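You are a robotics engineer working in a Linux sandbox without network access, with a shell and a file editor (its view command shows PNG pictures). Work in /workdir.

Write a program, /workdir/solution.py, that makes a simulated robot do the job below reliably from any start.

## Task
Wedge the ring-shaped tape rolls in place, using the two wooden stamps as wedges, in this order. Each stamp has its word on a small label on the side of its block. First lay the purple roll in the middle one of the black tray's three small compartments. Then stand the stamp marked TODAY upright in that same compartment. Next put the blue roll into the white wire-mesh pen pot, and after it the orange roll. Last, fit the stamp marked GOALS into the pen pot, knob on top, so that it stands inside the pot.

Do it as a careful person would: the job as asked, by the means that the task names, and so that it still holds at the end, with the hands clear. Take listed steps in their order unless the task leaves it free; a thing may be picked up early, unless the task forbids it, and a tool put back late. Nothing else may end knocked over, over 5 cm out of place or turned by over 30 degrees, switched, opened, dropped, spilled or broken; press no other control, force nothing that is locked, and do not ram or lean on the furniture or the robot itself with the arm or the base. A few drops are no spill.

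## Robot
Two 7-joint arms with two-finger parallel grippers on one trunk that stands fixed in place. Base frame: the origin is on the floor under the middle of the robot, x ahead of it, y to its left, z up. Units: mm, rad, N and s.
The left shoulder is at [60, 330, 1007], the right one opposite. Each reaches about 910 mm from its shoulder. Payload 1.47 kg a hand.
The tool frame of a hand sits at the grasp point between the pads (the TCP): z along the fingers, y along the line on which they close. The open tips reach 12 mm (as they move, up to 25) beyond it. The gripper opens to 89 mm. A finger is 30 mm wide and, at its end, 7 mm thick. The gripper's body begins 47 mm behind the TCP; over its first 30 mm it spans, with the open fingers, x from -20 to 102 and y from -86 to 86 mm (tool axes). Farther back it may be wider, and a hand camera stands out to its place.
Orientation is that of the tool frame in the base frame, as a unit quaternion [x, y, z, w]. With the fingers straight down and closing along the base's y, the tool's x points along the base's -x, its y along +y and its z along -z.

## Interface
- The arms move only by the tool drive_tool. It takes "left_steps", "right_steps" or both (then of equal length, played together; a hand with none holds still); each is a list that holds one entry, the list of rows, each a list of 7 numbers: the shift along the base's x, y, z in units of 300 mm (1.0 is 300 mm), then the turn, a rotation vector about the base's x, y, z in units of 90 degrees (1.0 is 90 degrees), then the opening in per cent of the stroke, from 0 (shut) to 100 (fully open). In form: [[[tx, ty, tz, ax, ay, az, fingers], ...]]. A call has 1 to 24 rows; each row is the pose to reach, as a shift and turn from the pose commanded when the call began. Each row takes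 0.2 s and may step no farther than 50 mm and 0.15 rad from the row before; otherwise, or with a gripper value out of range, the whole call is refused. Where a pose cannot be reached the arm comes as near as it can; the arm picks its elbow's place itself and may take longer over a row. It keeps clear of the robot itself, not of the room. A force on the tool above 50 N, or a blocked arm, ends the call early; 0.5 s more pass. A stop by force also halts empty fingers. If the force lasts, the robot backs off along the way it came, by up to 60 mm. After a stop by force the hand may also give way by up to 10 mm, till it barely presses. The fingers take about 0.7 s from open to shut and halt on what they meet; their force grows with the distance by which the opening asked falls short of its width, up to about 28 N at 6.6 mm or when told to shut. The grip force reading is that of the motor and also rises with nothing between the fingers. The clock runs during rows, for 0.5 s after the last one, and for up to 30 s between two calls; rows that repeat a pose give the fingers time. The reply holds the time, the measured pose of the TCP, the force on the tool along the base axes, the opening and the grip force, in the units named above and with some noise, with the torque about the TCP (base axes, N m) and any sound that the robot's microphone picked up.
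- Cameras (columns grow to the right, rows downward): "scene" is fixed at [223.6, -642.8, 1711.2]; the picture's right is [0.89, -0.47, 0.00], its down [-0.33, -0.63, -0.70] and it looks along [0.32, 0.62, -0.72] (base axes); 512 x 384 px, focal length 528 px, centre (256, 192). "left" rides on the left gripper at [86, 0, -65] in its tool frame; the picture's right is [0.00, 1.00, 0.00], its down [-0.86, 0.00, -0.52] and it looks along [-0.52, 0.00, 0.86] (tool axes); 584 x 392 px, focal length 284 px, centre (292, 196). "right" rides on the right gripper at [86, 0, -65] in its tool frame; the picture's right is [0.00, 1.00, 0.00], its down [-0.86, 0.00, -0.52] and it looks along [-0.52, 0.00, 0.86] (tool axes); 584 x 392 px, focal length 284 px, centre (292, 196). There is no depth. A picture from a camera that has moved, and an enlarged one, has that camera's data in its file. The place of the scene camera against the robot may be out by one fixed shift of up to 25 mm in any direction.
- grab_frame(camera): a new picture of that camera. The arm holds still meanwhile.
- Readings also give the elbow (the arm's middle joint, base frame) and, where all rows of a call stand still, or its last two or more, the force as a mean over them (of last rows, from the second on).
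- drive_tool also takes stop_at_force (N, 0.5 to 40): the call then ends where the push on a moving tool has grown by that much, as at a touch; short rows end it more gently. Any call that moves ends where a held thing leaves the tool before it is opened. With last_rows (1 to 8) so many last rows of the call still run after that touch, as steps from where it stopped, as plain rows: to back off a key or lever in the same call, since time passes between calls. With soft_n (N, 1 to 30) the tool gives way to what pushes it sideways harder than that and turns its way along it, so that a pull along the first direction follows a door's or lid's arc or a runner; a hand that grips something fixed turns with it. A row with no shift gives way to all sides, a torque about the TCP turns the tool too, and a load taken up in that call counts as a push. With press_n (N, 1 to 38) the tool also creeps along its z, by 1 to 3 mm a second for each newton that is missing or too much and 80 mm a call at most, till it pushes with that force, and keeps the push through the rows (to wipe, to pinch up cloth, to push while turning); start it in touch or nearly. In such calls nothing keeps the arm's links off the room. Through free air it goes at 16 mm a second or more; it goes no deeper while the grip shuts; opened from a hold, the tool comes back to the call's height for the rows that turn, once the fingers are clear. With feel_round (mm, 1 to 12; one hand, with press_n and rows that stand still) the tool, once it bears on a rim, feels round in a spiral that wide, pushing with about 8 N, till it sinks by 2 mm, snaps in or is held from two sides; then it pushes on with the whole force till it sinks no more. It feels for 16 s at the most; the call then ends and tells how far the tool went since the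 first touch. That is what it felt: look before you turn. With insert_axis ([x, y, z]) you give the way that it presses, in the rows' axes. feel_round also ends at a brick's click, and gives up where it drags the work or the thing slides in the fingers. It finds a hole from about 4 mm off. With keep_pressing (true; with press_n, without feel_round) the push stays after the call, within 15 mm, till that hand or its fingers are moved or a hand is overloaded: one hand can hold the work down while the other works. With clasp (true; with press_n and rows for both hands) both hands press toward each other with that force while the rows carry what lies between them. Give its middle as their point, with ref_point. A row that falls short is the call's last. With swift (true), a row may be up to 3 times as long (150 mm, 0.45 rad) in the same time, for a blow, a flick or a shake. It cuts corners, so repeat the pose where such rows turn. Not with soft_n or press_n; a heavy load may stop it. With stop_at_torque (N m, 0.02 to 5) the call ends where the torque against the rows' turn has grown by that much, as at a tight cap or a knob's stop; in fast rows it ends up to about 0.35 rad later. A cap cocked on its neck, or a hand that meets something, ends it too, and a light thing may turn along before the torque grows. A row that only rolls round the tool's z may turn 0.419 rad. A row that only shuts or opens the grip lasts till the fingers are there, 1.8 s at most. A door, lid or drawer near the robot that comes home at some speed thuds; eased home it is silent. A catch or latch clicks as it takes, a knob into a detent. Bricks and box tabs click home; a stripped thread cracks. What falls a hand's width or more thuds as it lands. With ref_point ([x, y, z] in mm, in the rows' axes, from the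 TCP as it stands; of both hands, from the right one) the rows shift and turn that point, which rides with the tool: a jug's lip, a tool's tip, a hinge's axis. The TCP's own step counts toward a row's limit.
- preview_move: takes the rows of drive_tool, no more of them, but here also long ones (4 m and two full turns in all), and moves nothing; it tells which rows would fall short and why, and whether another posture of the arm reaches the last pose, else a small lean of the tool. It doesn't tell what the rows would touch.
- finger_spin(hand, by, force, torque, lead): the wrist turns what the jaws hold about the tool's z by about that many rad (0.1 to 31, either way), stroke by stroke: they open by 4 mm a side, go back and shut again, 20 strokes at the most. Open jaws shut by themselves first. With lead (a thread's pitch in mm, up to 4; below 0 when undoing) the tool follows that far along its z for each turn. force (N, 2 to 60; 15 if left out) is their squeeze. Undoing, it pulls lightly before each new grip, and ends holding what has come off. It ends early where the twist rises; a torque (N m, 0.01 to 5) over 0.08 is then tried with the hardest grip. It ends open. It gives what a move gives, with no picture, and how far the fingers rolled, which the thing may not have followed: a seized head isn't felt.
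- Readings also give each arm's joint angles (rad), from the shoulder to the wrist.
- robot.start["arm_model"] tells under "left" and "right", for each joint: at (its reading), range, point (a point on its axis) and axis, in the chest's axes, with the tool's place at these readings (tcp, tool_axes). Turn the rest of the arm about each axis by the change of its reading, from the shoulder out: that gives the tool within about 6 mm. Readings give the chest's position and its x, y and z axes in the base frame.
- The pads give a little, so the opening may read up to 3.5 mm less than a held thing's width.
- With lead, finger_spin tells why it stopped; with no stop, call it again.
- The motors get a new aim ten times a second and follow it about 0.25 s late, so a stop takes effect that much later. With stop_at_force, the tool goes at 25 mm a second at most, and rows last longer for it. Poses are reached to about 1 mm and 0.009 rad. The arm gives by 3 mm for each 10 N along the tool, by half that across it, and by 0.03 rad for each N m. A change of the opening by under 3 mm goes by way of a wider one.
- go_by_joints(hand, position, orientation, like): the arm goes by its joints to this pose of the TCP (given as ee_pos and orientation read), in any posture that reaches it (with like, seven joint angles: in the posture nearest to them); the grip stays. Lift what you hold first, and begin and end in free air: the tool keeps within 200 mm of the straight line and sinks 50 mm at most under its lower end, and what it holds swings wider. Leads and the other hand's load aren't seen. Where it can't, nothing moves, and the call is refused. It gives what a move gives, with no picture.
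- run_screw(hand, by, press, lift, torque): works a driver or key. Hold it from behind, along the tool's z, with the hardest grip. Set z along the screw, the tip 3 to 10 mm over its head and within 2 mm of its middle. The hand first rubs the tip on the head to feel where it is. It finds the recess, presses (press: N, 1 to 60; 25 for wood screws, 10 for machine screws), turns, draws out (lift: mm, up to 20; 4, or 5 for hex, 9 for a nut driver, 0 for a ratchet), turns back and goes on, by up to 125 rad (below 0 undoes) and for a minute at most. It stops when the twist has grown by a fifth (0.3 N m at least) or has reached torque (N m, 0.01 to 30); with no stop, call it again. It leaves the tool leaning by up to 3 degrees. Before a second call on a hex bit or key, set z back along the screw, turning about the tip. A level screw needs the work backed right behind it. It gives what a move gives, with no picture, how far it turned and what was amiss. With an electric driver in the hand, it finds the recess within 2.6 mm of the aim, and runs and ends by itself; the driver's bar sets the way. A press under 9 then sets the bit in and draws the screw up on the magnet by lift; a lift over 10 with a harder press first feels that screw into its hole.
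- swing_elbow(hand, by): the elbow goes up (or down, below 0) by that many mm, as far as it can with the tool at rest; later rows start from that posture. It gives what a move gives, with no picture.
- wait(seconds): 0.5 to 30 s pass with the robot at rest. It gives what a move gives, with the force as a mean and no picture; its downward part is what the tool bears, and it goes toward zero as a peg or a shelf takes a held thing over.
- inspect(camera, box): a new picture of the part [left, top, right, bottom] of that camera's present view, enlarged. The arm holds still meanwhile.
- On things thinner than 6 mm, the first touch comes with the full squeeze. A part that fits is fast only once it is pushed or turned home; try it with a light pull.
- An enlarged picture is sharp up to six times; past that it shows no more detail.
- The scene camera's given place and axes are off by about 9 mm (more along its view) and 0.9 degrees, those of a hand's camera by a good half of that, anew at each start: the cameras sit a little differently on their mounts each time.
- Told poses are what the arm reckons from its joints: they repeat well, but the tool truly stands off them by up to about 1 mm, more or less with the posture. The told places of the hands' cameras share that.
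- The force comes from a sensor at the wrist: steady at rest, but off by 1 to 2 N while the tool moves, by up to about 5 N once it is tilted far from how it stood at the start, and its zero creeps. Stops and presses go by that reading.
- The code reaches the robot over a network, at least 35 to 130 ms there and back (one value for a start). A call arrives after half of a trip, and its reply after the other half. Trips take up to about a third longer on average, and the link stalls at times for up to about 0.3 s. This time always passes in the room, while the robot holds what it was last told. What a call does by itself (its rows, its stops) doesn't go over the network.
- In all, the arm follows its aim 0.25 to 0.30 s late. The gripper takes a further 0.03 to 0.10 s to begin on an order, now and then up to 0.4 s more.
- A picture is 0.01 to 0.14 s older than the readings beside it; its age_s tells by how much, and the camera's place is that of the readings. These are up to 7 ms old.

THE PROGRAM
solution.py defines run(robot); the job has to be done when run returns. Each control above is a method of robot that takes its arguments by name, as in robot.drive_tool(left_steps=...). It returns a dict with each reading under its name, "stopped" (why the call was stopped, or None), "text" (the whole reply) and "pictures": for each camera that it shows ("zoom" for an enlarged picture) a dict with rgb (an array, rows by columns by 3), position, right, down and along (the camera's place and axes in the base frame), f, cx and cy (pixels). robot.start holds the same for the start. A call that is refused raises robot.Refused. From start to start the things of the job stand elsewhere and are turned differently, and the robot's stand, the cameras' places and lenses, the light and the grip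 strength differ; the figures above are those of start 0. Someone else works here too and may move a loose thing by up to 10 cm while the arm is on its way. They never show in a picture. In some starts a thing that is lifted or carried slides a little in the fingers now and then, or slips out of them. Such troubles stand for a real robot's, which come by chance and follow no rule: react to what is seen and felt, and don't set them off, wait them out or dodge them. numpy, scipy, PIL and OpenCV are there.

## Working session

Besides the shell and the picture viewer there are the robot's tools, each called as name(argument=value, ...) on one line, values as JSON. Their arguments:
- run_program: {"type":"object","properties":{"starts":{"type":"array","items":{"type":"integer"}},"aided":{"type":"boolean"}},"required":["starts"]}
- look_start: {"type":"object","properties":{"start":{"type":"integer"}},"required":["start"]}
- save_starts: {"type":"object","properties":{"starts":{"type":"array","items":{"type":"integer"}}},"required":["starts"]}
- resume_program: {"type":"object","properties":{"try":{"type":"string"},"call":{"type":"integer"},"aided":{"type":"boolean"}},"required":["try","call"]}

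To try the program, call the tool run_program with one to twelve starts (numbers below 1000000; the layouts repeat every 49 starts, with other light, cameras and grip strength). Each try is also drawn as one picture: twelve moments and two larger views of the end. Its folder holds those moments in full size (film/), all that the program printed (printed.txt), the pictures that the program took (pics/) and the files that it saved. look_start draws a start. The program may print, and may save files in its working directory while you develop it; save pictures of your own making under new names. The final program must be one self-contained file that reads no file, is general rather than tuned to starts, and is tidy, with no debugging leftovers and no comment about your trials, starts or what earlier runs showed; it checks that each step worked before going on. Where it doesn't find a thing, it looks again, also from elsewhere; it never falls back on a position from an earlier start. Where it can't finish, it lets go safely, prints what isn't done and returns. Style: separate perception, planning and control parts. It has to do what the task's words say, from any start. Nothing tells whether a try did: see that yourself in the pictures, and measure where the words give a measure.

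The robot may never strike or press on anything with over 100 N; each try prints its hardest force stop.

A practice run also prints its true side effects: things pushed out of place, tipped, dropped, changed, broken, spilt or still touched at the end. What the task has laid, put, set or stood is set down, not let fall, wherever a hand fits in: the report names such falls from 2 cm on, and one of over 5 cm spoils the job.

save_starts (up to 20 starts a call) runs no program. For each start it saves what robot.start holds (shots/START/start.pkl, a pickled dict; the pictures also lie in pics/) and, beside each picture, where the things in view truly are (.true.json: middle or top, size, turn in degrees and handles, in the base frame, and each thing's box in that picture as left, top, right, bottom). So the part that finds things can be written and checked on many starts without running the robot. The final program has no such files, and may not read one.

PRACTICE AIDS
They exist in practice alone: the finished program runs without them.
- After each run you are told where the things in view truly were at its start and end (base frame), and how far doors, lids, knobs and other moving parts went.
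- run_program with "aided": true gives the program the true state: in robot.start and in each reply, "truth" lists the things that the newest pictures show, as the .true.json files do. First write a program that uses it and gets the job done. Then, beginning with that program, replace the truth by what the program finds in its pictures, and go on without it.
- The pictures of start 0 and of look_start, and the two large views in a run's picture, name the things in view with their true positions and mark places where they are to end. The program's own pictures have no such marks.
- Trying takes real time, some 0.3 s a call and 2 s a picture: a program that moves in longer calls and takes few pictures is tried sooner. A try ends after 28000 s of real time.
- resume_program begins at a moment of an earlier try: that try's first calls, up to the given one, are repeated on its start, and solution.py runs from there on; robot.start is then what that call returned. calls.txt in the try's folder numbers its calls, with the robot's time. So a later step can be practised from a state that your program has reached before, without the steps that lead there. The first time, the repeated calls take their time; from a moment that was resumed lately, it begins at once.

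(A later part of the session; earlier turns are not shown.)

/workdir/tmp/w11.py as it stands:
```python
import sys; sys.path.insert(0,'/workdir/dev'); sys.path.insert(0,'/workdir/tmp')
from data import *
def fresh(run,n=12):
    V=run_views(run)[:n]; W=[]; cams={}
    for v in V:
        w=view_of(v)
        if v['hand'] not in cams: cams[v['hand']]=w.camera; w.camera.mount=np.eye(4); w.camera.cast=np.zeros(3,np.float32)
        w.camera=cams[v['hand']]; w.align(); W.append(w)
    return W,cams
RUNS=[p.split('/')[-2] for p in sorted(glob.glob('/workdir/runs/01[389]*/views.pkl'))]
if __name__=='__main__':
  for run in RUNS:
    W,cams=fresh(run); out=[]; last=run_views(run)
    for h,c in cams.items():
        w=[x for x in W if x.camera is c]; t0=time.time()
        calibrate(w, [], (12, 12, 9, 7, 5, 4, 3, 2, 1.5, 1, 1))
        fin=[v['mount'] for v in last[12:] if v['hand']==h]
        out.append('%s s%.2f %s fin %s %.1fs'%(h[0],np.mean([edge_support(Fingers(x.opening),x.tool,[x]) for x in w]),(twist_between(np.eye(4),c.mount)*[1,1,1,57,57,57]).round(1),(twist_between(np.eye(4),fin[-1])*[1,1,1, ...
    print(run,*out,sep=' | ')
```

```bash
cd /workdir && sed -n 250,470p dev/p4_find.py; cat dev/z_debug.py
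```

```text
# ======================================================================================
# Perception: the desk and the scene
# ======================================================================================

class Desk:
    """The desk's outline, and a height map of the other things on it.

    The map is what remains of the space above the desk once every line of sight to bare desk is carved out.
    """

    CELL, LEVELS, MARGINS = 5.0, np.arange(1.0, 260.0, 8.0), (0.0, 5.0, 10.0, 20.0, 30.0, 45.0)

    def __init__(self, views, height):
        self.grid, self.height, self.widened = Grid(*DESK_AREA, self.CELL), height, []
        self.hues = self.commonest_hues(views)
        seen = self.sightings(views, [self.verdicts(view, ()) for view in views], self.grid.points(height))
        patches = ndimage.label(ndimage.binary_opening((seen < 0).sum(0) > 0.4 * (seen != 0).sum(0), iterations=5))[0]
        sizes = np.bincount(patches.ravel(), weights=patches.ravel() > 0)
        cells = np.argwhere((sizes >= 0.12 * sizes.max())[patches])
        top = np.zeros(self.grid.shape, np.uint8)
        cv2.fillConvexPoly(top, np.round(cv2.boxPoints(cv2.minAreaRect(cells[:, ::-1].astype(np.int32)))).astype(np.int32), 1)
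        inside, outside = ndimage.distance_transform_edt(np.pad(top, 1))[1:-1, 1:-1], ndimage.distance_transform_edt(1 - top)
        self.inland = self.CELL * (inside - outside)                 # distance from the edge; negative beyond it

    def commonest_hues(self, views):
        planes = (view.plan_view(self.grid, self.height) for view in views)
        hues = np.vstack([tints[known][:, 1:] for tints, known in planes])
        counts, *edges = np.histogram2d(*hues[np.hypot(*hues.T) > 0.2].T, 100, [(-1, 1)] * 2)
        peak = np.unravel_index(ndimage.gaussian_filter(counts, 1.5).argmax(), counts.shape)
        return np.array([edge[index] + 0.01 for edge, index in zip(edges, peak)])

    def verdicts(self, view, things):
        """For each pixel: -1 for bare desk, 1 for something else, 0 where a finger or a known thing is in the way."""
        hues = view.all_tints()[..., 1:] / (self.hues @ self.hues)
        along, across = hues @ self.hues, hues @ [-self.hues[1], self.hues[0]]
        bare = ((along > 0.45) & (along < 1.8) & (np.abs(across) < 0.05 + 0.13 * along)).astype(np.uint8)
        blocked, patch = 1 - view.clear, np.ones((5, 5), np.uint8)
        for thing in things:
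            blocked |= view.silhouette(thing)
        bare = cv2.morphologyEx(bare, cv2.MORPH_OPEN, patch).astype(np.float32)
        return (1.0 - 2.0 * bare) * (1 - cv2.dilate(blocked, patch))

    @staticmethod
    def sightings(views, verdicts, points):
        return np.array([view.sample(verdict, view.project(points), cv2.INTER_NEAREST)
                         for view, verdict in zip(views, verdicts)])

    def map_clutter(self, views, things):
        verdicts = [self.verdicts(view, things) for view in views]
        heights, standing = np.zeros(self.grid.shape, np.float32), self.inland > 2 * self.CELL
        for level in self.LEVELS:
            seen = self.sightings(views, verdicts, self.grid.points(self.height + level)[standing])
            standing[standing] = (seen >= 0).all(0) & (seen > 0).any(0)
            heights[standing] = level + 4.0
        heights = ndimage.grey_opening(heights, (3, 3))
        heaps, count = ndimage.label(heights)
        for heap in (heaps == number + 1 for number in range(count)):
            # Carving leaves a false peak over a wide flat thing; the height near its border is the truer one.
            border = heap & ~ndimage.binary_erosion(heap, iterations=2, border_value=1)
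            heights[heap] = np.minimum(heights[heap], 1.15 * np.percentile(heights[border], 65))
        self.widened = [cv2.dilate(heights, cv2.getStructuringElement(
            cv2.MORPH_ELLIPSE, (2 * int(margin / self.CELL) + 1,) * 2)) for margin in self.MARGINS]

    def carries(self, point):
        return self.inland[self.grid.index(point)] > -25.0

    def clearance(self, points):
        """Distance of points from the clutter, up to the widest margin; negative inside it."""
        index, above = self.grid.index(points), points[..., 2] - self.height
        gaps = [above - np.where(heights > 0, heights, -1e3)[index] for heights in self.widened]
        wider = [np.hypot(np.maximum(gap, 0.0), margin) for gap, margin in zip(gaps[1:], self.MARGINS)]
        return np.minimum(np.min(gaps[:1] + wider, 0), self.MARGINS[-1])


def prism_distance(prism, points):
    x, y, half_x, half_y, radius, wall, top = prism
    out_x, out_y, above = np.abs(points[..., 0] - x) - half_x, np.abs(points[..., 1] - y) - half_y, points[..., 2] - top
    aside = np.hypot(np.maximum(out_x, 0), np.maximum(out_y, 0)) + np.minimum(np.maximum(out_x, out_y), 0) - radius
    aside = np.maximum(aside, -aside - wall)
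    return np.hypot(np.maximum(aside, 0), np.maximum(above, 0)) + np.minimum(np.maximum(aside, above), 0)


class Scene:
    """What is known of the desk and the things of the job, by name."""

    KINDS = {"tray": "tray", "pot": "pot", "purple": "purple", "blue": "blue", "orange": "orange",
             "TODAY": "stamp", "GOALS": "stamp"}

    def __init__(self):
        self.desk, self.things = None, {}
        self.contents = {"tray": [], "pot": []}
        self.unread = set(WORDS)                     # stamps whose names should be checked by a label
        self.stamps_told_apart = False
        self.setbacks = []                           # tool poses at which something went wrong

    def missing(self):
        return [name for name in self.KINDS if name not in self.things]

    def take_in(self, views):
        """Calibrate the cameras on a survey of the desk, and find the things and the clutter in it."""
        by_camera = [[view for view in views if view.camera is camera] for camera in {view.camera for view in views}]
        for own_views in by_camera:
            calibrate_on_fingers(own_views)
        self.things = {}
        for tray in find_standing("tray", views, DESK_AREA, DESK_HEIGHT, least=HINT)[:1]:
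            calibrate(views, [tray], (6, 4, 3, 2, 2, 1.5, 1, 1))
            if edge_support(tray.shape, tray.pose, views) < SEEN:
                return
            for own_views in by_camera:
                grey = tint_of(tray, own_views)
                if grey is not None:
                    own_views[0].camera.cast[1:] += grey[1:]
            self.things["tray"], self.desk = tray, Desk(views, tray.pose[2, 3])
            for kind in ("pot", "purple", "blue", "orange", "stamp"):
                found = find_standing(kind, views, DESK_AREA, self.desk.height,
                                      lambda thing: self.desk.carries(thing.middle) and views_of(thing, views))
                self.things.update(zip([name for name in self.KINDS if self.KINDS[name] == kind], found))
            calibrate(views, list(self.things.values()), (4, 3, 2, 2, 1.5, 1, 1, 1))
            self.desk.height = tray.pose[2, 3]
            self.desk.map_clutter(views, self.things.values())

    def put(self, name, frame):
        """Note a thing's new pose; what lies in it has come along."""
        thing = self.things[name]
        motion = frame @ inverse(thing.pose)
        for content in self.contents.get(name, ()):
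            self.things[content].pose = motion @ self.things[content].pose
        thing.pose = frame

    def track(self, name, views, spread=STANDING):
        """Bring a thing's pose up to date from these views, also if it was moved a little; tell whether it was seen."""
        thing = self.things[name]
        fitted, support = refit(thing, views, spread)
        if support < PLAIN and tilt(thing.pose) < 10.0:
            for other in find_standing(thing.kind, views, square_around(thing.middle, 120.0), thing.pose[2, 3],
                                       self.is_not_another(name))[:1]:
                other, its_support = refit(other, views, spread)
                if its_support > max(support, 0.3) + 0.15:
                    fitted, support = other, its_support
        if support < SEEN:
            return False
        if name in self.contents and distance(fitted.pose, thing.pose) < 3.0:
            # What a partly hidden container does not show of its place stays as it was known.
            steady, its_support = refit(thing, views, UNMOVED)
            fitted = steady if its_support > support - 0.08 else fitted
        self.relocate(name, fitted)
        return True

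    def search(self, name, views, area):
        """Where a thing that has gone astray may be, in any pose, as (sureness, thing) with the surest first."""
        kind, allowed, found = self.KINDS[name], self.is_not_another(name), []
        hull = None if name in self.contents else ColourHull(kind, views, self.desk, self.twins(name))
        standing = find_standing(kind, views, area, self.desk.height, allowed, HINT)
        for thing in standing[:2] + (find_tumbled(hull, area, allowed)[:3] if hull else []):
            showing = views_of(thing, views)
            sureness = edge_support(thing.shape, thing.pose, showing) * min(len(showing) / 2, 1.0)
            found.append((sureness * (min(hull.agreement(thing) / 0.55, 1.0) if hull else 1.0), self.settled(thing)))
        return sorted(found, key=lambda entry: -entry[0])

    def in_tray(self, points):
        return (np.abs(apply(inverse(self.things["tray"].pose), points)[..., :2]) < Tray.HALF).all(-1)

    def in_pot(self, point):
        pot = self.things.get("pot")
        return pot is not None and np.linalg.norm(point[:2] - pot.middle[:2]) < Pot.INNER and point[2] < pot.middle[2]

    def settled(self, thing):
        """A thing that nearly rests on the desk or the tray's floor, or is nearly level there, put exactly so."""
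        floor = self.desk.height + Tray.FLOOR * (thing.kind != "tray" and self.in_tray(thing.middle))
        frame = min(thing.guises(), key=tilt)
        if tilt(frame) < 4.0 and abs(frame[2, 3] - floor) < 2.5:
            return Thing(thing.kind, pose((*frame[:2, 3], floor), yawed(heading(frame[:, 0]))))
        gap = thing.lowest - floor
        return Thing(thing.kind, shifted(frame, -UP * gap * (abs(gap) < 2.5)))

    def relocate(self, name, found):
        if name in WORDS and distance(found.pose, self.things[name].pose) > 20.0:
            self.unread.add(name)
        self.put(name, found.pose)

    def twins(self, name):
        return [thing for other, thing in self.things.items() if other != name and thing.kind == self.KINDS[name]]

    def is_not_another(self, name):
        return lambda thing: (self.desk.carries(thing.middle)
                              and all(np.linalg.norm(thing.middle - twin.middle) > 25.0 for twin in self.twins(name)))

    def name_stamp(self, name, word):
        if word != name:
            self.things[name], self.things[word] = self.things[word], self.things[name]
        self.unread, self.stamps_told_apart = set(), True

    def skyline(self, ignoring, wary_of):
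        """The height to keep to over each cell of the desk; the things to be wary of may have been moved."""
        heights = np.where(self.desk.widened[4] > 0, 1.15 * self.desk.widened[4] + 5.0, 0.0)
        for name, thing in self.things.items():
            corners = np.vstack(thing.solids())
            if name not in ignoring:
                outside = np.ones(heights.shape, np.uint8)
                cv2.fillConvexPoly(outside, cv2.convexHull(np.stack(self.desk.grid.index(corners)[::-1], 1).astype(np.int32)), 0)
                near = ndimage.distance_transform_edt(outside) * Desk.CELL < (115.0 if name in wary_of else 28.0)
                heights[near] = np.maximum(heights[near], corners[:, 2].max() - self.desk.height)
        return self.desk.height + heights

    def clearance(self, points, ignoring=()):
        """Distance of points from the things of the job, up to 60 mm; negative inside them."""
        result = np.full(points.shape[:-1], 60.0, np.float32)
        for name, thing in self.things.items():
            if name not in ignoring:
                corners = np.vstack(thing.solids())
                near = ((points > corners.min(0) - 60.0) & (points < corners.max(0) + 60.0)).all(-1)
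                local = apply(inverse(thing.pose), points[near]).astype(np.float32)
                distances = [prism_distance(prism, local) for prism in thing.shape.prisms]
                result[near] = np.min(distances + [result[near]], 0)
        return result


# ---------------------------------------------------------------- dev harness
import pickle as _pk, time as _tm, traceback as _tb
np.set_printoptions(precision=1, suppress=True, linewidth=200)
_D = dict(t=0.0, depth=0, views=[], job=None, truth=None, n=0)
SPY = None
DROPS = 0.0
_f = open('log.txt', 'w')
def _log(*a):
    _f.write('%6.1f c%-3d %s%s\n' % (_D['t'], _D['n'], '  ' * _D['depth'], ' '.join(str(x) for x in a))); _f.flush()
def _ps(T):
    if T is None: return 'None'
    if T[2, 2] < -0.2:
        return '[%.1f %.1f %.1f y%.0f l%.0f r%.0f]' % (*T[:3, 3], heading([-T[1, 1], T[0, 1]]), np.degrees(np.arctan2(T[2, 0], -T[2, 2])), np.degrees(np.arcsin(T[2, 1])))
    return '[%.1f %.1f %.1f y%.1f t%.1f]' % (*T[:3, 3], heading(T[:, 0]), tilt(T))
def _s(x):
    if isinstance(x, np.ndarray): return _ps(x) if x.shape == (4, 4) else str(x) if x.size < 8 else 'arr%s' % (x.shape,)
    if isinstance(x, Arm): return x.hand
    if isinstance(x, Goal): return type(x).__name__
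    if isinstance(x, Transfer): return 'T(%.1f %s %s %s)' % (x.cost, x.arm and '%s w%.0f+%.0f' % (x.arm.hand, x.width, x.play), _ps(x.tool), _s(x.goal))
    if isinstance(x, Thing): return x.kind + _ps(x.pose)
    if isinstance(x, (list, tuple)): return '(' + ','.join(_s(y) for y in x[:3]) + (',..%d' % len(x) if len(x) > 3 else '') + ')'
    if isinstance(x, (View, Scene, Grasps)): return type(x).__name__[0]
    if isinstance(x, (float, np.floating)): return '%.2f' % x
    return str(x)[:30]
def _wrap(owner, name, enter=True, after=None):
    fn = getattr(owner, name) if owner else globals()[name]
    def w(*a, **k):
        args = ' '.join(_s(x) for x in (a[1:] if owner in (Worker, Job, Scene) else a))
        if enter: _log('>', name, args)
        if name == 'do_step': _D['step'] = args
        if name == 'lower' and 'StampInPot' in args: _D['spy'] = SPY
        _D['depth'] += 1; c = _tm.process_time()
        try: r = fn(*a, **k)
        except (Trouble, Hopeless) as e:
            if not getattr(e, 'told', 0): _log('!!', type(e).__name__, e); e.told = 1
            raise
        finally: _D['depth'] -= 1
        c = _tm.process_time() - c
        if not enter or r is not None: _log('<' if enter else '=', name, '' if enter else args, '->', _s(r), after(r, *a) if after else '', 'cpu %.1f' % c if c > 1 and not enter else '')
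        return r
    setattr(owner, name, w) if owner else globals().__setitem__(name, w)
def _truths():
    out = []
    for t in _D['truth'] or ():
        n = t['name']
        if n == 'washi tape roll' and 'centre' in t: out.append(('roll', np.array(t['centre'], float), t))
        elif n == 'rubber stamp' and 'centre' in t: out.append(('stamp', np.array(t['centre'], float), t))
        elif n == 'pen pot' and 'centre' in t: out.append(('pot', np.array(t['centre'], float), t))
        elif n == 'tray' and 'top' in t: out.append(('tray', np.array(t['top'], float), t))
    return out
def _err(thing):
    kind = 'roll' if isinstance(thing.shape, Roll) else thing.kind
    p = apply(thing.pose, Tray.CELL if kind == 'tray' else UP * 39 if kind == 'stamp' else thing.shape.middle)
    c = [(np.linalg.norm(p - q), p - q, t) for k, q, t in _truths() if k == kind]
    if not c: return ''
    _, d, t = min(c, key=lambda e: e[0])
    return 'ERR %s' % d + (' yaw %.1f' % wrapped(heading(thing.pose[:, 0]) - t['yaw'], 180.) if kind in ('tray', 'stamp') else '')
class _Robot:
    def __init__(s, r): s._r = r; s.start = r.start; s.Refused = r.Refused
    def __getattr__(s, n):
        def call(**k):
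            try: o = getattr(s._r, n)(**k)
            except s.Refused as e: _log('REFUSED', n, str(e)[:200]); raise
            finally: _D['n'] += 1
            _D['t'] = o.get('time_s') or _D['t']
            if o.get('pictures'): _D['pic'] = list(o['pictures'].values())[0]; _D['truth'] = o.get('truth')
            if n in ('drive_tool', 'go_by_joints'):
                h = k.get('hand') or ('left' if 'left_steps' in k else 'right')
                T = pose(o[h + '_ee_pos'], Rotation.from_quat(o[h + '_orientation']).as_matrix())
                odd = [l for l in o['text'].split('\n') if any(w in l.lower() for w in ('sound', 'short', 'thud', 'left the'))]
                _log('.', n[:5], h[0], len(k[h + '_steps'][0]) if n == 'drive_tool' else '', 'f' if 'stop_at_force' in k else '', _ps(T), 'w', o[h + '_grip_width'], 'F', o[h + '_wrist_force'], 'q', ' '.join('%.1f' % a for a in o[h + '_joint angles']), 'STOP ' + str(o['stopped'])[:90] if o['stopped'] else '', str(odd)[:200] if odd else '')
                if _D.get('spy') and _D['spy'] in _D['step']:
                    _D['truth'] = s._r.grab_frame(camera='scene').get('truth')
                    P = [t for t in _truths() if t[0] == 'pot']
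                    if P: _log('   SPY', [(k, q.tolist(), t['yaw']) for k, q, t in _truths() if np.linalg.norm(q - P[0][1]) < 120])
            return o
        return call
_vi = View.__init__
def _view_init(self, picture, camera, tool, opening):
    _vi(self, picture, camera, tool, opening)
    j = _D['job']; arm = [a for a in j.arms if a.camera is camera][0]; self.no = len(_D['views'])
    pic = {k: v for k, v in picture.items() if k != 'rgb'}; pic['png'] = cv2.imencode('.png', np.asarray(picture['rgb']))[1]
    _D['views'].append(dict(pic=pic, hand=arm.hand, tool=tool, opening=opening, seat=camera.seat, mount=camera.mount, cast=camera.cast.copy(), held=arm.held,
                            load=arm.load.pose.copy() if arm.held else None, things={n: t.pose.copy() for n, t in j.scene.things.items()}, truth=_D['truth'], call=_D['n']))
    _log('VIEW', self.no)
View.__init__ = _view_init
for _n in ('explore', 'recover', 'read_stamps', 'take', 'line_up', 'lower', 'let_go', 'put_aside', 'drag'): _wrap(Worker, _n)
for _n in ('do_step', 'inspect', 'finish'): _wrap(Job, _n)
_wrap(Scene, 'take_in', False, lambda r, S, v: ''.join('\n            %s %s' % (n, _ps(t.pose)) for n, t in S.things.items()))
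_wrap(Scene, 'track', False, lambda r, S, n, v, *a: _ps(S.things[n].pose) + ' s%.2f ' % edge_support(S.things[n].shape, S.things[n].pose, v) + _err(S.things[n]))
_wrap(Scene, 'search', False, lambda r, S, n, v, *a: _err(r[0][1]) if r else '')
_wrap(None, 'plan_transfer', False)
_wrap(None, 'fit_held', False, lambda r, t, v: 's%.2f d%s %s' % (r[1], np.r_[(apply(r[0], t.shape.middle) - t.middle) @ v.tool[:3, :3], np.degrees(turn_between(t.pose, r[0]) @ v.tool[:3, :3])], _err(Thing(t.kind, r[0]))))
_wrap(None, 'read_label', False, lambda r, v, f: str(np.array([100 * cv2.matchTemplate(label_picture(v, f), word_picture(w), cv2.TM_CCOEFF_NORMED).max() for w in WORDS])))
_tr = Worker.travel
def _travel(self, arm, target, wary_of=()):
    rng = _D.setdefault('rng', np.random.default_rng(int(abs(self.scene.things['tray'].pose[0, 3]) * 1000)))
    if DROPS and arm.held and arm.held not in _D.setdefault('dropped', set()) and wary_of:
        _D['dropped'].add(arm.held)
        if rng.random() < DROPS:
            for other in self.arms:
                if other is not arm: self.park(other)
            route = plan_route(self.scene, arm, target, wary_of); k = int(rng.uniform(0.5, 0.97) * len(route))
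            T = shifted(route[k], UP * 20); T = moved(T, np.r_[0, 0, 0, T[:3, 1] * rng.uniform(-0.9, 0.9) + T[:3, 0] * rng.uniform(-0.5, 0.5)])
            arm.follow(list(route[:k]) + [T]); _log('DROP', arm.held, _ps(arm.pose @ arm.load.pose))
            name, arm.held = arm.held, None
            arm.set_opening(70.0); arm.follow([shifted(arm.pose, UP * 50)]); arm.set_opening(0.0); arm.held = name
            raise Trouble('test drop')
    return _tr(self, arm, target, wary_of)
Worker.travel = _travel
_ji = Job.__init__
def _job_init(self, robot): _D['job'] = self; _ji(self, robot)
Job.__init__ = _job_init
_run = run
def run(robot):
    try: _run(_Robot(robot))
    except Exception: _log(_tb.format_exc()); print(_tb.format_exc()[-600:])
    j = _D['job']
    _log('END', j.undone, ''.join('\n            %s %s' % (n, _ps(t.pose)) for n, t in j.scene.things.items()), 'cpu', _tm.process_time())
    _pk.dump(dict(views=_D['views'], desk=j.scene.desk and {k: v for k, v in j.scene.desk.__dict__.items() if k != 'grid'}), open('views.pkl', 'wb'))
```

```bash
cd /workdir && sed -n 1,270p dev/p6_control.py
```

```text
# ======================================================================================
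# Control: one arm
# ======================================================================================

class Trouble(Exception):
    """Something went otherwise than planned; a new look and a new plan may mend it."""


class Hopeless(Exception):
    """The job can't be finished."""


class Arm:
    """One arm with its gripper, its camera and what it holds."""

    def __init__(self, robot, hand):
        self.robot, self.hand = robot, hand
        self.model = ArmModel(robot.start, hand)
        self.order = FULL_OPENING                    # the opening last asked for
        self.held, self.load = None, None            # name of the held thing; the thing in the tool frame
        self.width = 0.0                             # its width between the pads
        self.steady = self.sure = True               # whether it was taken upright; whether its pose is borne out
        self.parked = False
        self.note(robot.start)
        self.camera = Camera(robot.start["pictures"][hand], self.pose)

    def note(self, reply):
        axes = Rotation.from_quat(reply[self.hand + "_orientation"]).as_matrix()
        self.pose = pose(reply[self.hand + "_ee_pos"], axes)
        self.opening, self.angles = float(reply[self.hand + "_grip_width"]), np.array(reply[self.hand + "_joint angles"])
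        if self.held and self.is_empty():
            raise Trouble(f"the {self.held} thing slipped out")
        return reply

    def is_empty(self):
        return self.opening < 5.0

    def is_flipped(self):
        """Whether the arm has drifted into another kind of posture than the plans reckon with."""
        return self.angles[5] < -0.1 or abs(self.angles[4]) > 2.6 or abs(self.angles[0]) > 2.4

    def carried(self):
        return [self.held] if self.held else []

    def points(self):
        """Points on the hand and its load, in the tool frame; an unsteady load may swing between the pads."""
        points = [hand_points(self.opening)]
        if self.held:
            points += [(np.vstack(self.load.solids()) - self.load.middle) @ turn([0.0, swing, 0.0]) + self.load.middle
                       for swing in np.radians(np.arange(0, 360, 360 if self.steady and self.sure else 30))]
        return np.vstack(points)

    def is_at(self, target, slack=2.5):
        twist = twist_between(self.pose, target)
        return np.linalg.norm(twist[:3]) + 60.0 * np.linalg.norm(twist[3:]) < slack

    def look(self):
        picture = self.robot.grab_frame(camera=self.hand)["pictures"][self.hand]
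        return View(picture, self.camera, self.pose, self.opening)

    def look_closely(self, pixel, zoom):
        half = self.camera.size / zoom / 2
        middle = np.clip(pixel, half, self.camera.size - half)
        box = [int(round(value)) for value in (*(middle - half), *(middle + half))]
        picture = self.robot.inspect(camera=self.hand, box=box)["pictures"]["zoom"]
        return View(picture, self.camera, self.pose, self.opening)

    def rows_through(self, waypoints, stride):
        """Poses along the waypoints, from the present one on, each within one row of the last."""
        rows = [self.pose]
        for waypoint in waypoints:
            start, twist = rows[-1], twist_between(rows[-1], waypoint)
            count = max(np.linalg.norm(twist[:3]) / stride, np.linalg.norm(twist[3:]) / 0.12)
            if count > 0.02 or waypoint is waypoints[-1]:
                count = max(int(np.ceil(count)), 1)
                rows += [moved(start, twist * (index + 1) / count) for index in range(count)]
        return rows[1:]

    def drive(self, poses, **options):
        twists = [twist_between(self.pose, row) / np.repeat([300.0, np.pi / 2], 3) for row in poses]
        rows = [[*map(float, twist), min(100.0, 100.0 * self.order / FULL_OPENING)] for twist in twists]
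        self.parked = False
        return self.note(self.robot.drive_tool(**{self.hand + "_steps": [rows]}, **options))

    def follow(self, waypoints, stride=40.0, **options):
        """Move through the waypoints; tell whether the last one was reached without a stop."""
        rows = self.rows_through(list(waypoints), stride)
        for first in range(0, len(rows), 23):
            part = rows[first:first + 23]
            if self.drive(part, **options)["stopped"] or not self.is_at(part[-1], 5.0):
                return False
        return True

    def feel_toward(self, target, stride=4.0):
        """Move slowly to a pose; tell whether it was reached without meeting anything."""
        for _ in range(4):
            before = self.pose
            if self.follow([target], stride, stop_at_force=3.0):
                return True
            if self.is_at(before, 2.0):
                break
        return False

    def jump(self, target, angles=None):
        """Go to a pose through free air, by default into the posture that the plans reckon with."""
        angles = self.model.solve(target[None])[0][0] if angles is None else angles
        quaternion = Rotation.from_matrix(target[:3, :3]).as_quat()
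        self.parked = False
        try:
            self.note(self.robot.go_by_joints(hand=self.hand, position=target[:3, 3].tolist(),
                                              orientation=quaternion.tolist(), like=angles.tolist()))
        except self.robot.Refused:
            return False
        return self.is_at(target, 8.0)

    def straighten_wrist(self):
        angles = self.angles * [1, 1, 1, 1, 1, 0, 1]
        tool = self.model.forward(angles[None])[0][0]
        return tool[2, 3] > self.pose[2, 3] - 50.0 and self.jump(pose(tool[:, 3], tool[:, :3]), angles)

    def set_opening(self, opening):
        self.order = opening
        self.drive([self.pose] * 2)

    def mirrored(self, position, yaw, lean):
        """A pose that is given for the left hand, for this hand."""
        side = 1.0 if self.hand == "left" else -1.0
        return pose(np.multiply(position, (1.0, side, 1.0)), hand_axes(side * yaw, lean))


# ======================================================================================
# Control: looking, taking and setting down
# ======================================================================================

# Position, yaw and lean of the left hand; the right hand's are their mirror images.
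PARKING = ((270, 470, 1080), 30, 0)
SURVEYS = ((((450, 450, 1040), 0, 30), ((700, 400, 1080), 0, 40), ((700, 60, 1080), -20, 40),
            ((470, 60, 1040), -20, 30), ((500, 100, 1040), -100, 5), ((520, 330, 1040), 90, 5)),
           (((330, 520, 1040), 40, 25), ((600, 560, 1060), 20, 35), ((640, 230, 1060), -10, 45),
            ((380, 200, 1040), -20, 25)))


class Worker:
    """The skills of the robot.  One arm works at a time, while the other is parked."""

    def __init__(self, robot):
        self.arms = [Arm(robot, hand) for hand in HANDS]
        self.scene = Scene()

    def park(self, arm):
        """Take an arm out of the way, and into its usual posture."""
        if not arm.parked:
            place = arm.mirrored(*PARKING)
            if self.scene.desk and arm.pose[2, 3] < 1030.0:
                arm.follow(plan_route(self.scene, arm, place, headroom=60.0))
            if arm.is_flipped() or not arm.is_at(place, 8.0):
                if not arm.jump(place) and arm.straighten_wrist():
                    arm.jump(place)
            arm.parked = True

    def travel(self, arm, target, wary_of=()):
        """Bring an arm to a pose over everything on the desk; where it is held up, it tries a higher way."""
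        for other in self.arms:
            if other is not arm:
                self.park(other)
        if arm.is_flipped() and not arm.held:
            self.park(arm)
        for headroom in (24.0, 60.0, 110.0):
            if arm.follow(plan_route(self.scene, arm, target, wary_of, headroom)):
                return
            if arm.is_flipped() or not arm.held:
                self.park(arm)
        self.scene.setbacks.append(target)
        raise Trouble("the arm does not get there")

    def survey(self, stations):
        views = []
        for arm in self.arms:
            self.park(arm)
        for arm in self.arms[::-1]:
            for station in stations:
                arm.jump(arm.mirrored(*station))
                views.append(arm.look())
            self.park(arm)
        return views

    def explore(self):
        """Find everything, from more places if need be."""
        views = []
        for stations in SURVEYS:
            views += self.survey(stations)
            self.scene.take_in(views)
            if not self.scene.missing():
                return
        if "tray" in self.scene.missing():
            raise Hopeless("the tray was not found")
        for name in self.scene.missing():
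            self.scene.things[name] = Thing(Scene.KINDS[name], self.scene.things["tray"].pose)
            self.recover(name)

    def look(self, arm):
        """A view from where the arm is; it also tells how a held thing now lies in the fingers."""
        view = arm.look()
        if arm.held:
            thing = self.scene.things[arm.held]
            thing.pose, sureness = fit_held(Thing(thing.kind, view.tool @ arm.load.pose), view)
            arm.load.pose, arm.sure = inverse(view.tool) @ thing.pose, sureness > 0.44
            view.clear[view.silhouette(thing) > 0] = 0
        return view

    def viewpoint(self, point, directions, ranges, ignoring=()):
        """The cost, arm and tool pose of the best view of a point; an arm that holds something keeps the work."""
        options = []
        for arm in [arm for arm in self.arms if arm.held] or self.arms:
            cost, tool = plan_viewpoint(self.scene, arm, point, directions, ranges, ignoring)
            options.append((cost + 0.5 * arm.parked, arm, tool))
        return min(options, key=lambda option: option[0])

    def view_from(self, point, directions, ranges, ignoring=()):
        """A list with a view of the point from one of these directions, empty if none is in reach."""
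        cost, arm, tool = self.viewpoint(point, directions, ranges, ignoring)
        if not np.isfinite(cost):
            return []
        self.travel(arm, tool)
        return [self.look(arm)]

    def look_around(self, point, ranges):
        """Up to three views of a point from directions well apart; into the pot they have to be steep."""
        elevations, most_alike = ((82, 76, 70), 0.975) if self.scene.in_pot(point) else ((62, 74, 50), 0.74)
        views = []
        for _ in range(3):
            directions = [direction for direction in sight_lines(range(-180, 180, 30), elevations)
                          if all(direction @ unit(view.eye - point) < most_alike for view in views)]
            views += self.view_from(point, directions, ranges, list(self.scene.things))
        return views

    def search_rounds(self, places):
        """Views and the rectangle to search in them: around these places at first, then all over the desk."""
        for place in places:
            point = np.r_[place[:2], self.scene.desk.height]
            yield self.look_around(point, (350.0, 270.0)), square_around(place, 200.0)
        for stations in () if any(arm.held for arm in self.arms) else SURVEYS:
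            yield self.survey(stations), DESK_AREA

    def recover(self, name, places=()):
        """Find a thing that is not where it was thought to be; a doubtful find gets a closer look."""
        best = SEEN, None
        for arm in self.arms:
            arm.order = arm.order if arm.held else FULL_OPENING
        for views, area in self.search_rounds([self.scene.things[name].middle, *places]):
            for container in self.scene.contents:
                if container != name and views_of(self.scene.things[container], views):
                    self.scene.track(container, views)
            for sureness, thing in self.scene.search(name, views, area)[:2]:
                found = [(sureness, thing)]
                if HINT < sureness < CERTAIN:
                    closer = self.look_around(thing.middle, (260.0,))
                    found = self.scene.search(name, closer, square_around(thing.middle, 60.0))
                best = max([best, *found], key=lambda entry: entry[0])
                if best[0] >= PLAIN:
                    return self.scene.relocate(name, best[1])
        if best[1] is None:
            raise Hopeless(f"lost sight of the {name} thing")
        self.scene.relocate(name, best[1])

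    def read_stamps(self):
        """Settle which stamp is which by reading a label."""
        for elevations in ((45, 35, 55), (30, 62)):
```

```bash
cd /workdir && sed -n 270,520p dev/p6_control.py
```

```text
        for elevations in ((45, 35, 55), (30, 62)):
            sides = list(itertools.product(sorted(self.scene.unread), (-1, 1)))
            while sides:
                options = [(*self.label_viewpoint(name, side, elevations), name, side) for name, side in sides]
                cost, arm, tool, name, side = min(options, key=lambda option: option[0])
                sides.remove((name, side))
                if not np.isfinite(cost):
                    break
                self.travel(arm, tool)
                view = self.look(arm)
                if not self.scene.track(name, [view]):
                    self.recover(name)
                    raise Trouble("a stamp was not in its place")
                frame = label_frame(self.scene.things[name], side)
                if (view.eye - frame[:3, 3]) @ frame[:3, 1] < 0:
                    word = read_label(arm.look_closely(view.project(frame[:3, 3]), 5.0), frame)
                    if word:
                        return self.scene.name_stamp(name, word)
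        if not self.scene.stamps_told_apart:
            raise Trouble("no label could be read")

    def label_viewpoint(self, name, side, elevations):
        frame = label_frame(self.scene.things[name], side)
        directions = sight_lines(heading(-frame[:, 1]) + np.array([0, -22, 22, -44, 44]), elevations)
        return self.viewpoint(frame[:3, 3], directions, (200.0, 280.0), [name])

    def take(self, name, plan):
        """Grip a thing as planned, following it if it turns out to lie a little elsewhere."""
        thing, arm, tool = self.scene.things[name], plan.arm, plan.tool
        planned, flesh, lift = thing.middle, apply(thing.pose, thing.shape.flesh), UP * approach_lift(thing)
        arm.order = plan.width + plan.play
        self.travel(arm, shifted(tool, lift))
        for _ in range(3):
            before, seen = thing.middle, self.scene.track(name, [self.look(arm)])
            if not seen:
                self.recover(name)
            if np.linalg.norm(thing.middle - planned) > 8.0 or thing.gaps(flesh).max() > 8.0:
                raise Trouble(f"the {name} thing was moved")
            tool, arm.order = shifted(tool, thing.middle - before), plan.width + plan.play
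            if not seen:
                self.travel(arm, shifted(tool, lift))
            if arm.is_at(shifted(tool, lift)) or not seen:
                break
            arm.follow([shifted(tool, lift)], 10.0)
        if arm.feel_toward(tool, 5.0):
            arm.set_opening(0.0)
        if arm.order > 0.0 or not -4.0 < arm.opening - plan.width < 3.0:
            arm.set_opening(plan.width + plan.play)
            arm.follow([shifted(tool, lift)], 10.0)
            self.scene.setbacks.append(tool)
            self.recover(name)
            raise Trouble(f"the grip on the {name} thing failed")
        guise = min(thing.guises(), key=lambda frame: np.linalg.norm(turn_between(frame @ plan.grasp, tool)))
        arm.held, arm.width, arm.load = name, plan.width, Thing(thing.kind, inverse(arm.pose) @ guise)
        arm.load.pose[1, 3] = (inverse(tool) @ guise)[1, 3]       # the fingers centre it
        arm.steady = tilt(guise) < 30.0
        arm.follow([shifted(tool, UP * 24.0)], 8.0)
        self.look(arm)

    def drag(self, arm, name, start, end):
        """Slide a roll along with the shut fingers, and see where it has ended."""
        arm.order = 0.0
        self.travel(arm, shifted(start, UP * 40.0))
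        arm.feel_toward(start)
        arm.feel_toward(shifted(end, UP * (arm.pose[2, 3] - end[2, 3])), 3.0)
        arm.follow([shifted(arm.pose, UP * 50.0)], 8.0)
        self.recover(name)

    def line_up(self, arm, goal):
        """Hold the thing just above its goal, as checked by eye; return its target pose there."""
        choice, looked, seen_from_aside = None, False, False
        for _ in range(8):
            grasp = inverse(arm.load.pose)
            (costs,), targets = placing_costs(self.scene, arm, arm.held, goal, grasp[None], arm.width)
            if not (arm.sure and np.isfinite(costs).any()):
                return None
            if choice is None or costs[choice] > costs.min() + 1.5:
                choice = costs.argmin()
            entry = goal.entry(targets[choice]) @ grasp
            if looked and arm.is_at(entry, 4.0):
                return targets[choice]
            if arm.is_at(entry, 10.0):
                arm.follow([entry], 5.0)
            else:
                self.travel(arm, entry, [goal.container])
            view = self.look(arm)
            looked = not goal.container or self.scene.track(goal.container, [view]) or seen_from_aside
            if not looked:
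                self.recover(goal.container)
                seen_from_aside = True
        return None

    def lower(self, arm, goal, target):
        """Lower the held thing to its target; tell whether it got there."""
        tool, entry = target @ inverse(arm.load.pose), arm.pose
        arrived = all(arm.feel_toward(stage, 3.0) for stage in plan_way_in(arm, goal, target))
        if arrived and not goal.by_touch:
            arrived = arm.feel_toward(tool, 3.0)
        elif arrived:
            if arm.feel_toward(shifted(tool, UP * 4.0)):
                shove = goal.shove(target)
                if shove.any() and arm.feel_toward(shifted(tool, UP * 2.0), 2.0):
                    arm.feel_toward(shifted(tool, UP * 2.0 + shove), 2.0)
                arm.feel_toward(shifted(tool, [*(arm.pose - tool)[:2, 3], -3.5]), 1.2)
            arrived = arm.pose[2, 3] - tool[2, 3] < goal.leeway
        if not arrived:
            self.scene.setbacks.append(tool)
            arm.follow([shifted(arm.pose, UP * (entry[2, 3] - arm.pose[2, 3]))], 8.0)
        return arrived

    def let_go(self, arm):
        """Open the fingers a little and rise clear of the thing."""
        thing = self.scene.things[arm.held]
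        thing.pose, arm.held = arm.pose @ arm.load.pose, None
        arm.set_opening(max(arm.opening, arm.width) + RELEASE_PLAY)
        arm.follow(arm.model.within_reach(shifted(arm.pose, UP * 50.0)[None]), 6.0)
        arm.order = FULL_OPENING

    def set_down(self, arm, goal):
        """Bring the held thing to its goal and let go; tell whether that was done."""
        for _ in range(3):
            target = self.line_up(arm, goal)
            if target is None:
                break
            if self.lower(arm, goal, target):
                self.let_go(arm)
                return True
        return False

    def put_aside(self, arm):
        """Set the held thing down on a free spot: upright if that can be done, else by touch just as it hangs."""
        name, spots = arm.held, free_spots(self.scene, [arm], arm.held, 3)
        if not any(self.set_down(arm, OnDesk(self.scene, arm.load.kind, spot)) for spot in spots):
            for spot in spots[:1]:
                axes = hand_axes(heading(spot[:3, 3] - arm.model.shoulder), 10.0)
                arm.follow(plan_route(self.scene, arm, pose(spot[:3, 3] + UP * 110.0, axes)))
            arm.feel_toward(shifted(arm.pose, UP * (self.scene.desk.height - arm.pose[2, 3])))
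            self.let_go(arm)
            self.recover(name)

    def free_hands(self):
        """Set down whatever is still held, and find whatever has slipped out."""
        for arm in self.arms:
            if arm.held and arm.is_empty():
                name, arm.held = arm.held, None
                thing = self.scene.things[name]
                last_seen, thing.pose = thing.middle, pose((*arm.pose[:2, 3], self.scene.desk.height))
                pot = self.scene.things["pot"]
                self.recover(name, [pot.middle] * (distance(pot.pose, arm.pose) < 200.0) + [last_seen])
            elif arm.held:
                self.put_aside(arm)


# ======================================================================================
# Control: the job
# ======================================================================================

STEPS = (("purple", RollInCell, "lay the purple roll in the tray's middle small compartment"),
         ("TODAY", StampInCell, "stand the TODAY stamp in that compartment"),
         ("blue", RollInPot, "put the blue roll into the pen pot"),
         ("orange", RollInPot, "put the orange roll into the pen pot"),
         ("GOALS", StampInPot, "fit the GOALS stamp into the pen pot"))


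class Job(Worker):
    """The steps of the job, each checked by eye and tried again where it failed."""

    def __init__(self, robot):
        super().__init__(robot)
        self.undone = [text for _, _, text in STEPS]

    def work(self):
        self.explore()
        for name, kind_of_goal, text in STEPS:
            self.do_step(name, kind_of_goal(self.scene))
            self.undone.remove(text)
        self.review()

    def review(self):
        """See that the first stamp still stands in its compartment, and put it back if it does not."""
        name, kind_of_goal, text = STEPS[1]
        self.undone.append(text)
        self.scene.contents["tray"].remove(name)
        self.inspect(name, kind_of_goal(self.scene))
        self.do_step(name, kind_of_goal(self.scene))
        self.undone.remove(text)

    def do_step(self, name, goal):
        reason = ""
        for _ in range(16):
            try:
                self.free_hands()
                if not goal.is_met(self.scene.things[name]):
                    self.transfer(name, goal)
                if goal.is_met(self.scene.things[name]):
                    return self.scene.contents[goal.container].append(name)
            except Trouble as trouble:
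                reason = str(trouble)
        raise Hopeless(reason)

    def transfer(self, name, goal):
        """Take a thing to its goal or one stage nearer, and see where it has ended."""
        if name in self.scene.unread and tilt(self.scene.things[name].pose) < 10.0:
            self.read_stamps()
        plan = plan_transfer(self.scene, self.arms, name, goal)
        if plan.arm is None:
            drag = plan_drag(self.scene, self.arms, name)
            if drag is None:
                raise Hopeless(f"the {name} thing or its place is out of reach")
            return self.drag(drag[0], name, *drag[1:])
        self.take(name, plan)
        if not self.set_down(plan.arm, plan.goal):
            raise Trouble(f"the {name} thing did not go into its place")
        self.inspect(name, plan.goal)

    def inspect(self, name, goal):
        """See where a thing that was let go has come to rest."""
        thing, container = self.scene.things[name], goal.container
        floor = goal.frame()[2, 3] + (goal.pile() if isinstance(goal, RollInPot) else 0.0)
        thing.pose[2, 3] = floor if isinstance(thing.shape, Roll) else thing.pose[2, 3]
        views = []
        for azimuth in (180.0, 0.0):
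            directions = sight_lines(azimuth + np.array([0, -60, 60, -120, 120]), (84, 76, 66, 55))
            views += self.view_from(thing.middle, directions, (260.0, 210.0), [name, container])
            if container and not self.scene.track(container, views):
                continue
            if self.scene.track(name, views, LOOSE):
                thing.pose = self.scene.settled(thing).pose
                return
        self.recover(name)

    def finish(self):
        """Leave nothing in the fingers, and the hands clear of everything."""
        for arm in self.arms:
            try:
                self.free_hands()
                self.park(arm)
            except (Trouble, Hopeless) as trouble:
                print("The", arm.hand, "hand is not clear:", trouble)


def run(robot):
    job = Job(robot)
    try:
        job.work()
    except (Hopeless, Trouble, robot.Refused) as reason:
        print("Stopped:", reason)
    job.finish()
    for text in job.undone:
        print("Not done:", text)
```

```bash
cd /workdir && (OMP_NUM_THREADS=1 timeout 560 python3 tmp/w16.py 0 > tmp/w16_0.txt 2>&1 & OMP_NUM_THREADS=1 timeout 560 python3 tmp/w16.py 1 > tmp/w16_1.txt 2>&1; wait); cat tmp/w16_0.txt tmp/w16_1.txt | sort -n
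```

```text
0 | [] | tra 66/34 | pot 63/18 | pur 77/0 | blu 81/20 | ora 78/24 | sta 77,70/22 | 80 z750.0 | err 1.1
2 | [] | tra 57/30 | pot 67/20 | pur 57/17 | blu 70/23 | ora 75/27 | sta 74,71/35 | 73 z750.1 | err 1.7
3 | [] | tra 64/34 | pot 72/24 | pur 68/14 | blu 70/19 | ora 66/22 | sta 78,64/17 | 75 z749.8 | err 1.0
4 | [] | tra 58/34 | pot 66/23 | pur 72/0 | blu 69/22 | ora 75/27 | sta 67,75/26 | 75 z749.4 | err 0.8
5 | [] | tra 52/32 | pot 51/29 | pur 49/0 | blu 74/21 | ora 76/27 | sta 67,71/25 | 78 z748.9 | err 1.3
6 | [] | tra 57/30 | pot 62/21 | pur 81/0 | blu 74/0 | ora 62/39 | sta 66,78/28 | 78 z749.3 | err 1.2
7 | [] | tra 59/34 | pot 71/22 | pur 76/0 | blu 80/23 | ora 85/27 | sta 77,70/31 | 77 z749.9 | err 1.3
8 | [] | tra 53/28 | pot 66/17 | pur 71/0 | blu 77/20 | ora 71/23 | sta 71,71/22 | 74 z749.1 | err 1.3
10 | [] | tra 60/30 | pot 69/21 | pur 80/0 | blu 79/21 | ora 78/32 | sta 75,71/31 | 79 z749.4 | err 1.0
11 | [] | tra 68/36 | pot 54/23 | pur 76/0 | blu 71/25 | ora 74/23 | sta 74,68/23 | 78 z750.0 | err 2.3
12 | [] | tra 55/31 | pot 68/22 | pur 82/0 | blu 79/20 | ora 75/35 | sta 78,68/34 | 78 z749.4 | err 0.9
13 | [] | tra 65/34 | pot 63/18 | pur 83/0 | blu 73/24 | ora 64/35 | sta 83,82/25 | 79 z750.1 | err 1.7
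14 | [] | tra 54/31 | pot 63/20 | pur 70/0 | blu 71/25 | ora 71/29 | sta 69,79/37 | 77 z749.7 | err 1.4
15 | [] | tra 67/35 | pot 64/19 | pur 80/0 | blu 68/21 | ora 74/44 | sta 79,68/32 | F orange [1037. -646.] | 80 z750.1 | err 1.1
16 | [] | tra 66/33 | pot 74/19 | pur 76/0 | blu 86/24 | ora 82/21 | sta 71,73/38 | 78 z749.5 | err 1.4
17 | [] | tra 56/31 | pot 60/22 | pur 77/16 | blu 73/21 | ora 81/24 | sta 67,56/39 | 77 z749.4 | err 2.0
18 | [] | tra 65/32 | pot 63/21 | pur 78/0 | blu 75/26 | ora 69/24 | sta 79,74/27 | 75 z749.5 | err 1.2
19 | [] | tra 48/27 | pot 69/19 | pur 69/0 | blu 67/21 | ora 61/22 | sta 66,70/25 | 77 z749.6 | err 0.9
21 | [] | tra 58/33 | pot 65/19 | pur 70/14 | blu 70/21 | ora 73/24 | sta 66,68/29 | 75 z749.7 | err 1.2
22 | [] | tra 65/33 | pot 78/23 | pur 78/0 | blu 81/18 | ora 80/25 | sta 69,73/20 | 79 z749.6 | err 0.5
23 | [] | tra 52/28 | pot 66/18 | pur 74/0 | blu 72/22 | ora 70/23 | sta 70,51/21 | 80 z750.3 | err 1.5
24 | [] | tra 56/32 | pot 73/22 | pur 88/0 | blu 83/20 | ora 80/29 | sta 77,83/27 | 82 z750.1 | err 0.6
25 | [] | tra 68/37 | pot 70/18 | pur 86/0 | blu 83/23 | ora 72/25 | sta 79,79/31 | 84 z750.1 | err 1.5
26 | [] | tra 54/29 | pot 72/28 | pur 84/0 | blu 81/20 | ora 79/24 | sta 72,76/26 | 80 z749.3 | err 1.2
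27 | [] | tra 42/21 | pot 54/23 | pur 64/0 | blu 52/19 | ora 58/29 | sta 73,62/29 | 70 z750.1 | err 3.2
28 | [] | tra 73/42 | pot 73/39 | pur 76/15 | blu 89/24 | ora 79/30 | sta 67,75#2/22 | F tray [353. 170.] | 79 z750.2 | err 1.1
31 | [] | tra 71/38 | pot 55/21 | pur 76/0 | blu 73/18 | ora 62/26 | sta 81,77/28 | 79 z749.9 | err 1.4
35 | [] | tra 69/35 | pot 68/27 | pur 81/0 | blu 71/20 | ora 68/22 | sta 69,74/34 | 77 z750.7 | err 1.0
36 | [] | tra 65/33 | pot 70/17 | pur 74/0 | blu 73/17 | ora 76/25 | sta 68,72/26 | 77 z750.4 | err 1.2
39 | [] | tra 68/31 | pot 62/42 | pur 79/18 | blu 84/21 | ora 78/43 | sta 81,75/36 | F pot [995. 530.] | F orange [ 877. -540.] | 77 z749.8 | err 1.5
```

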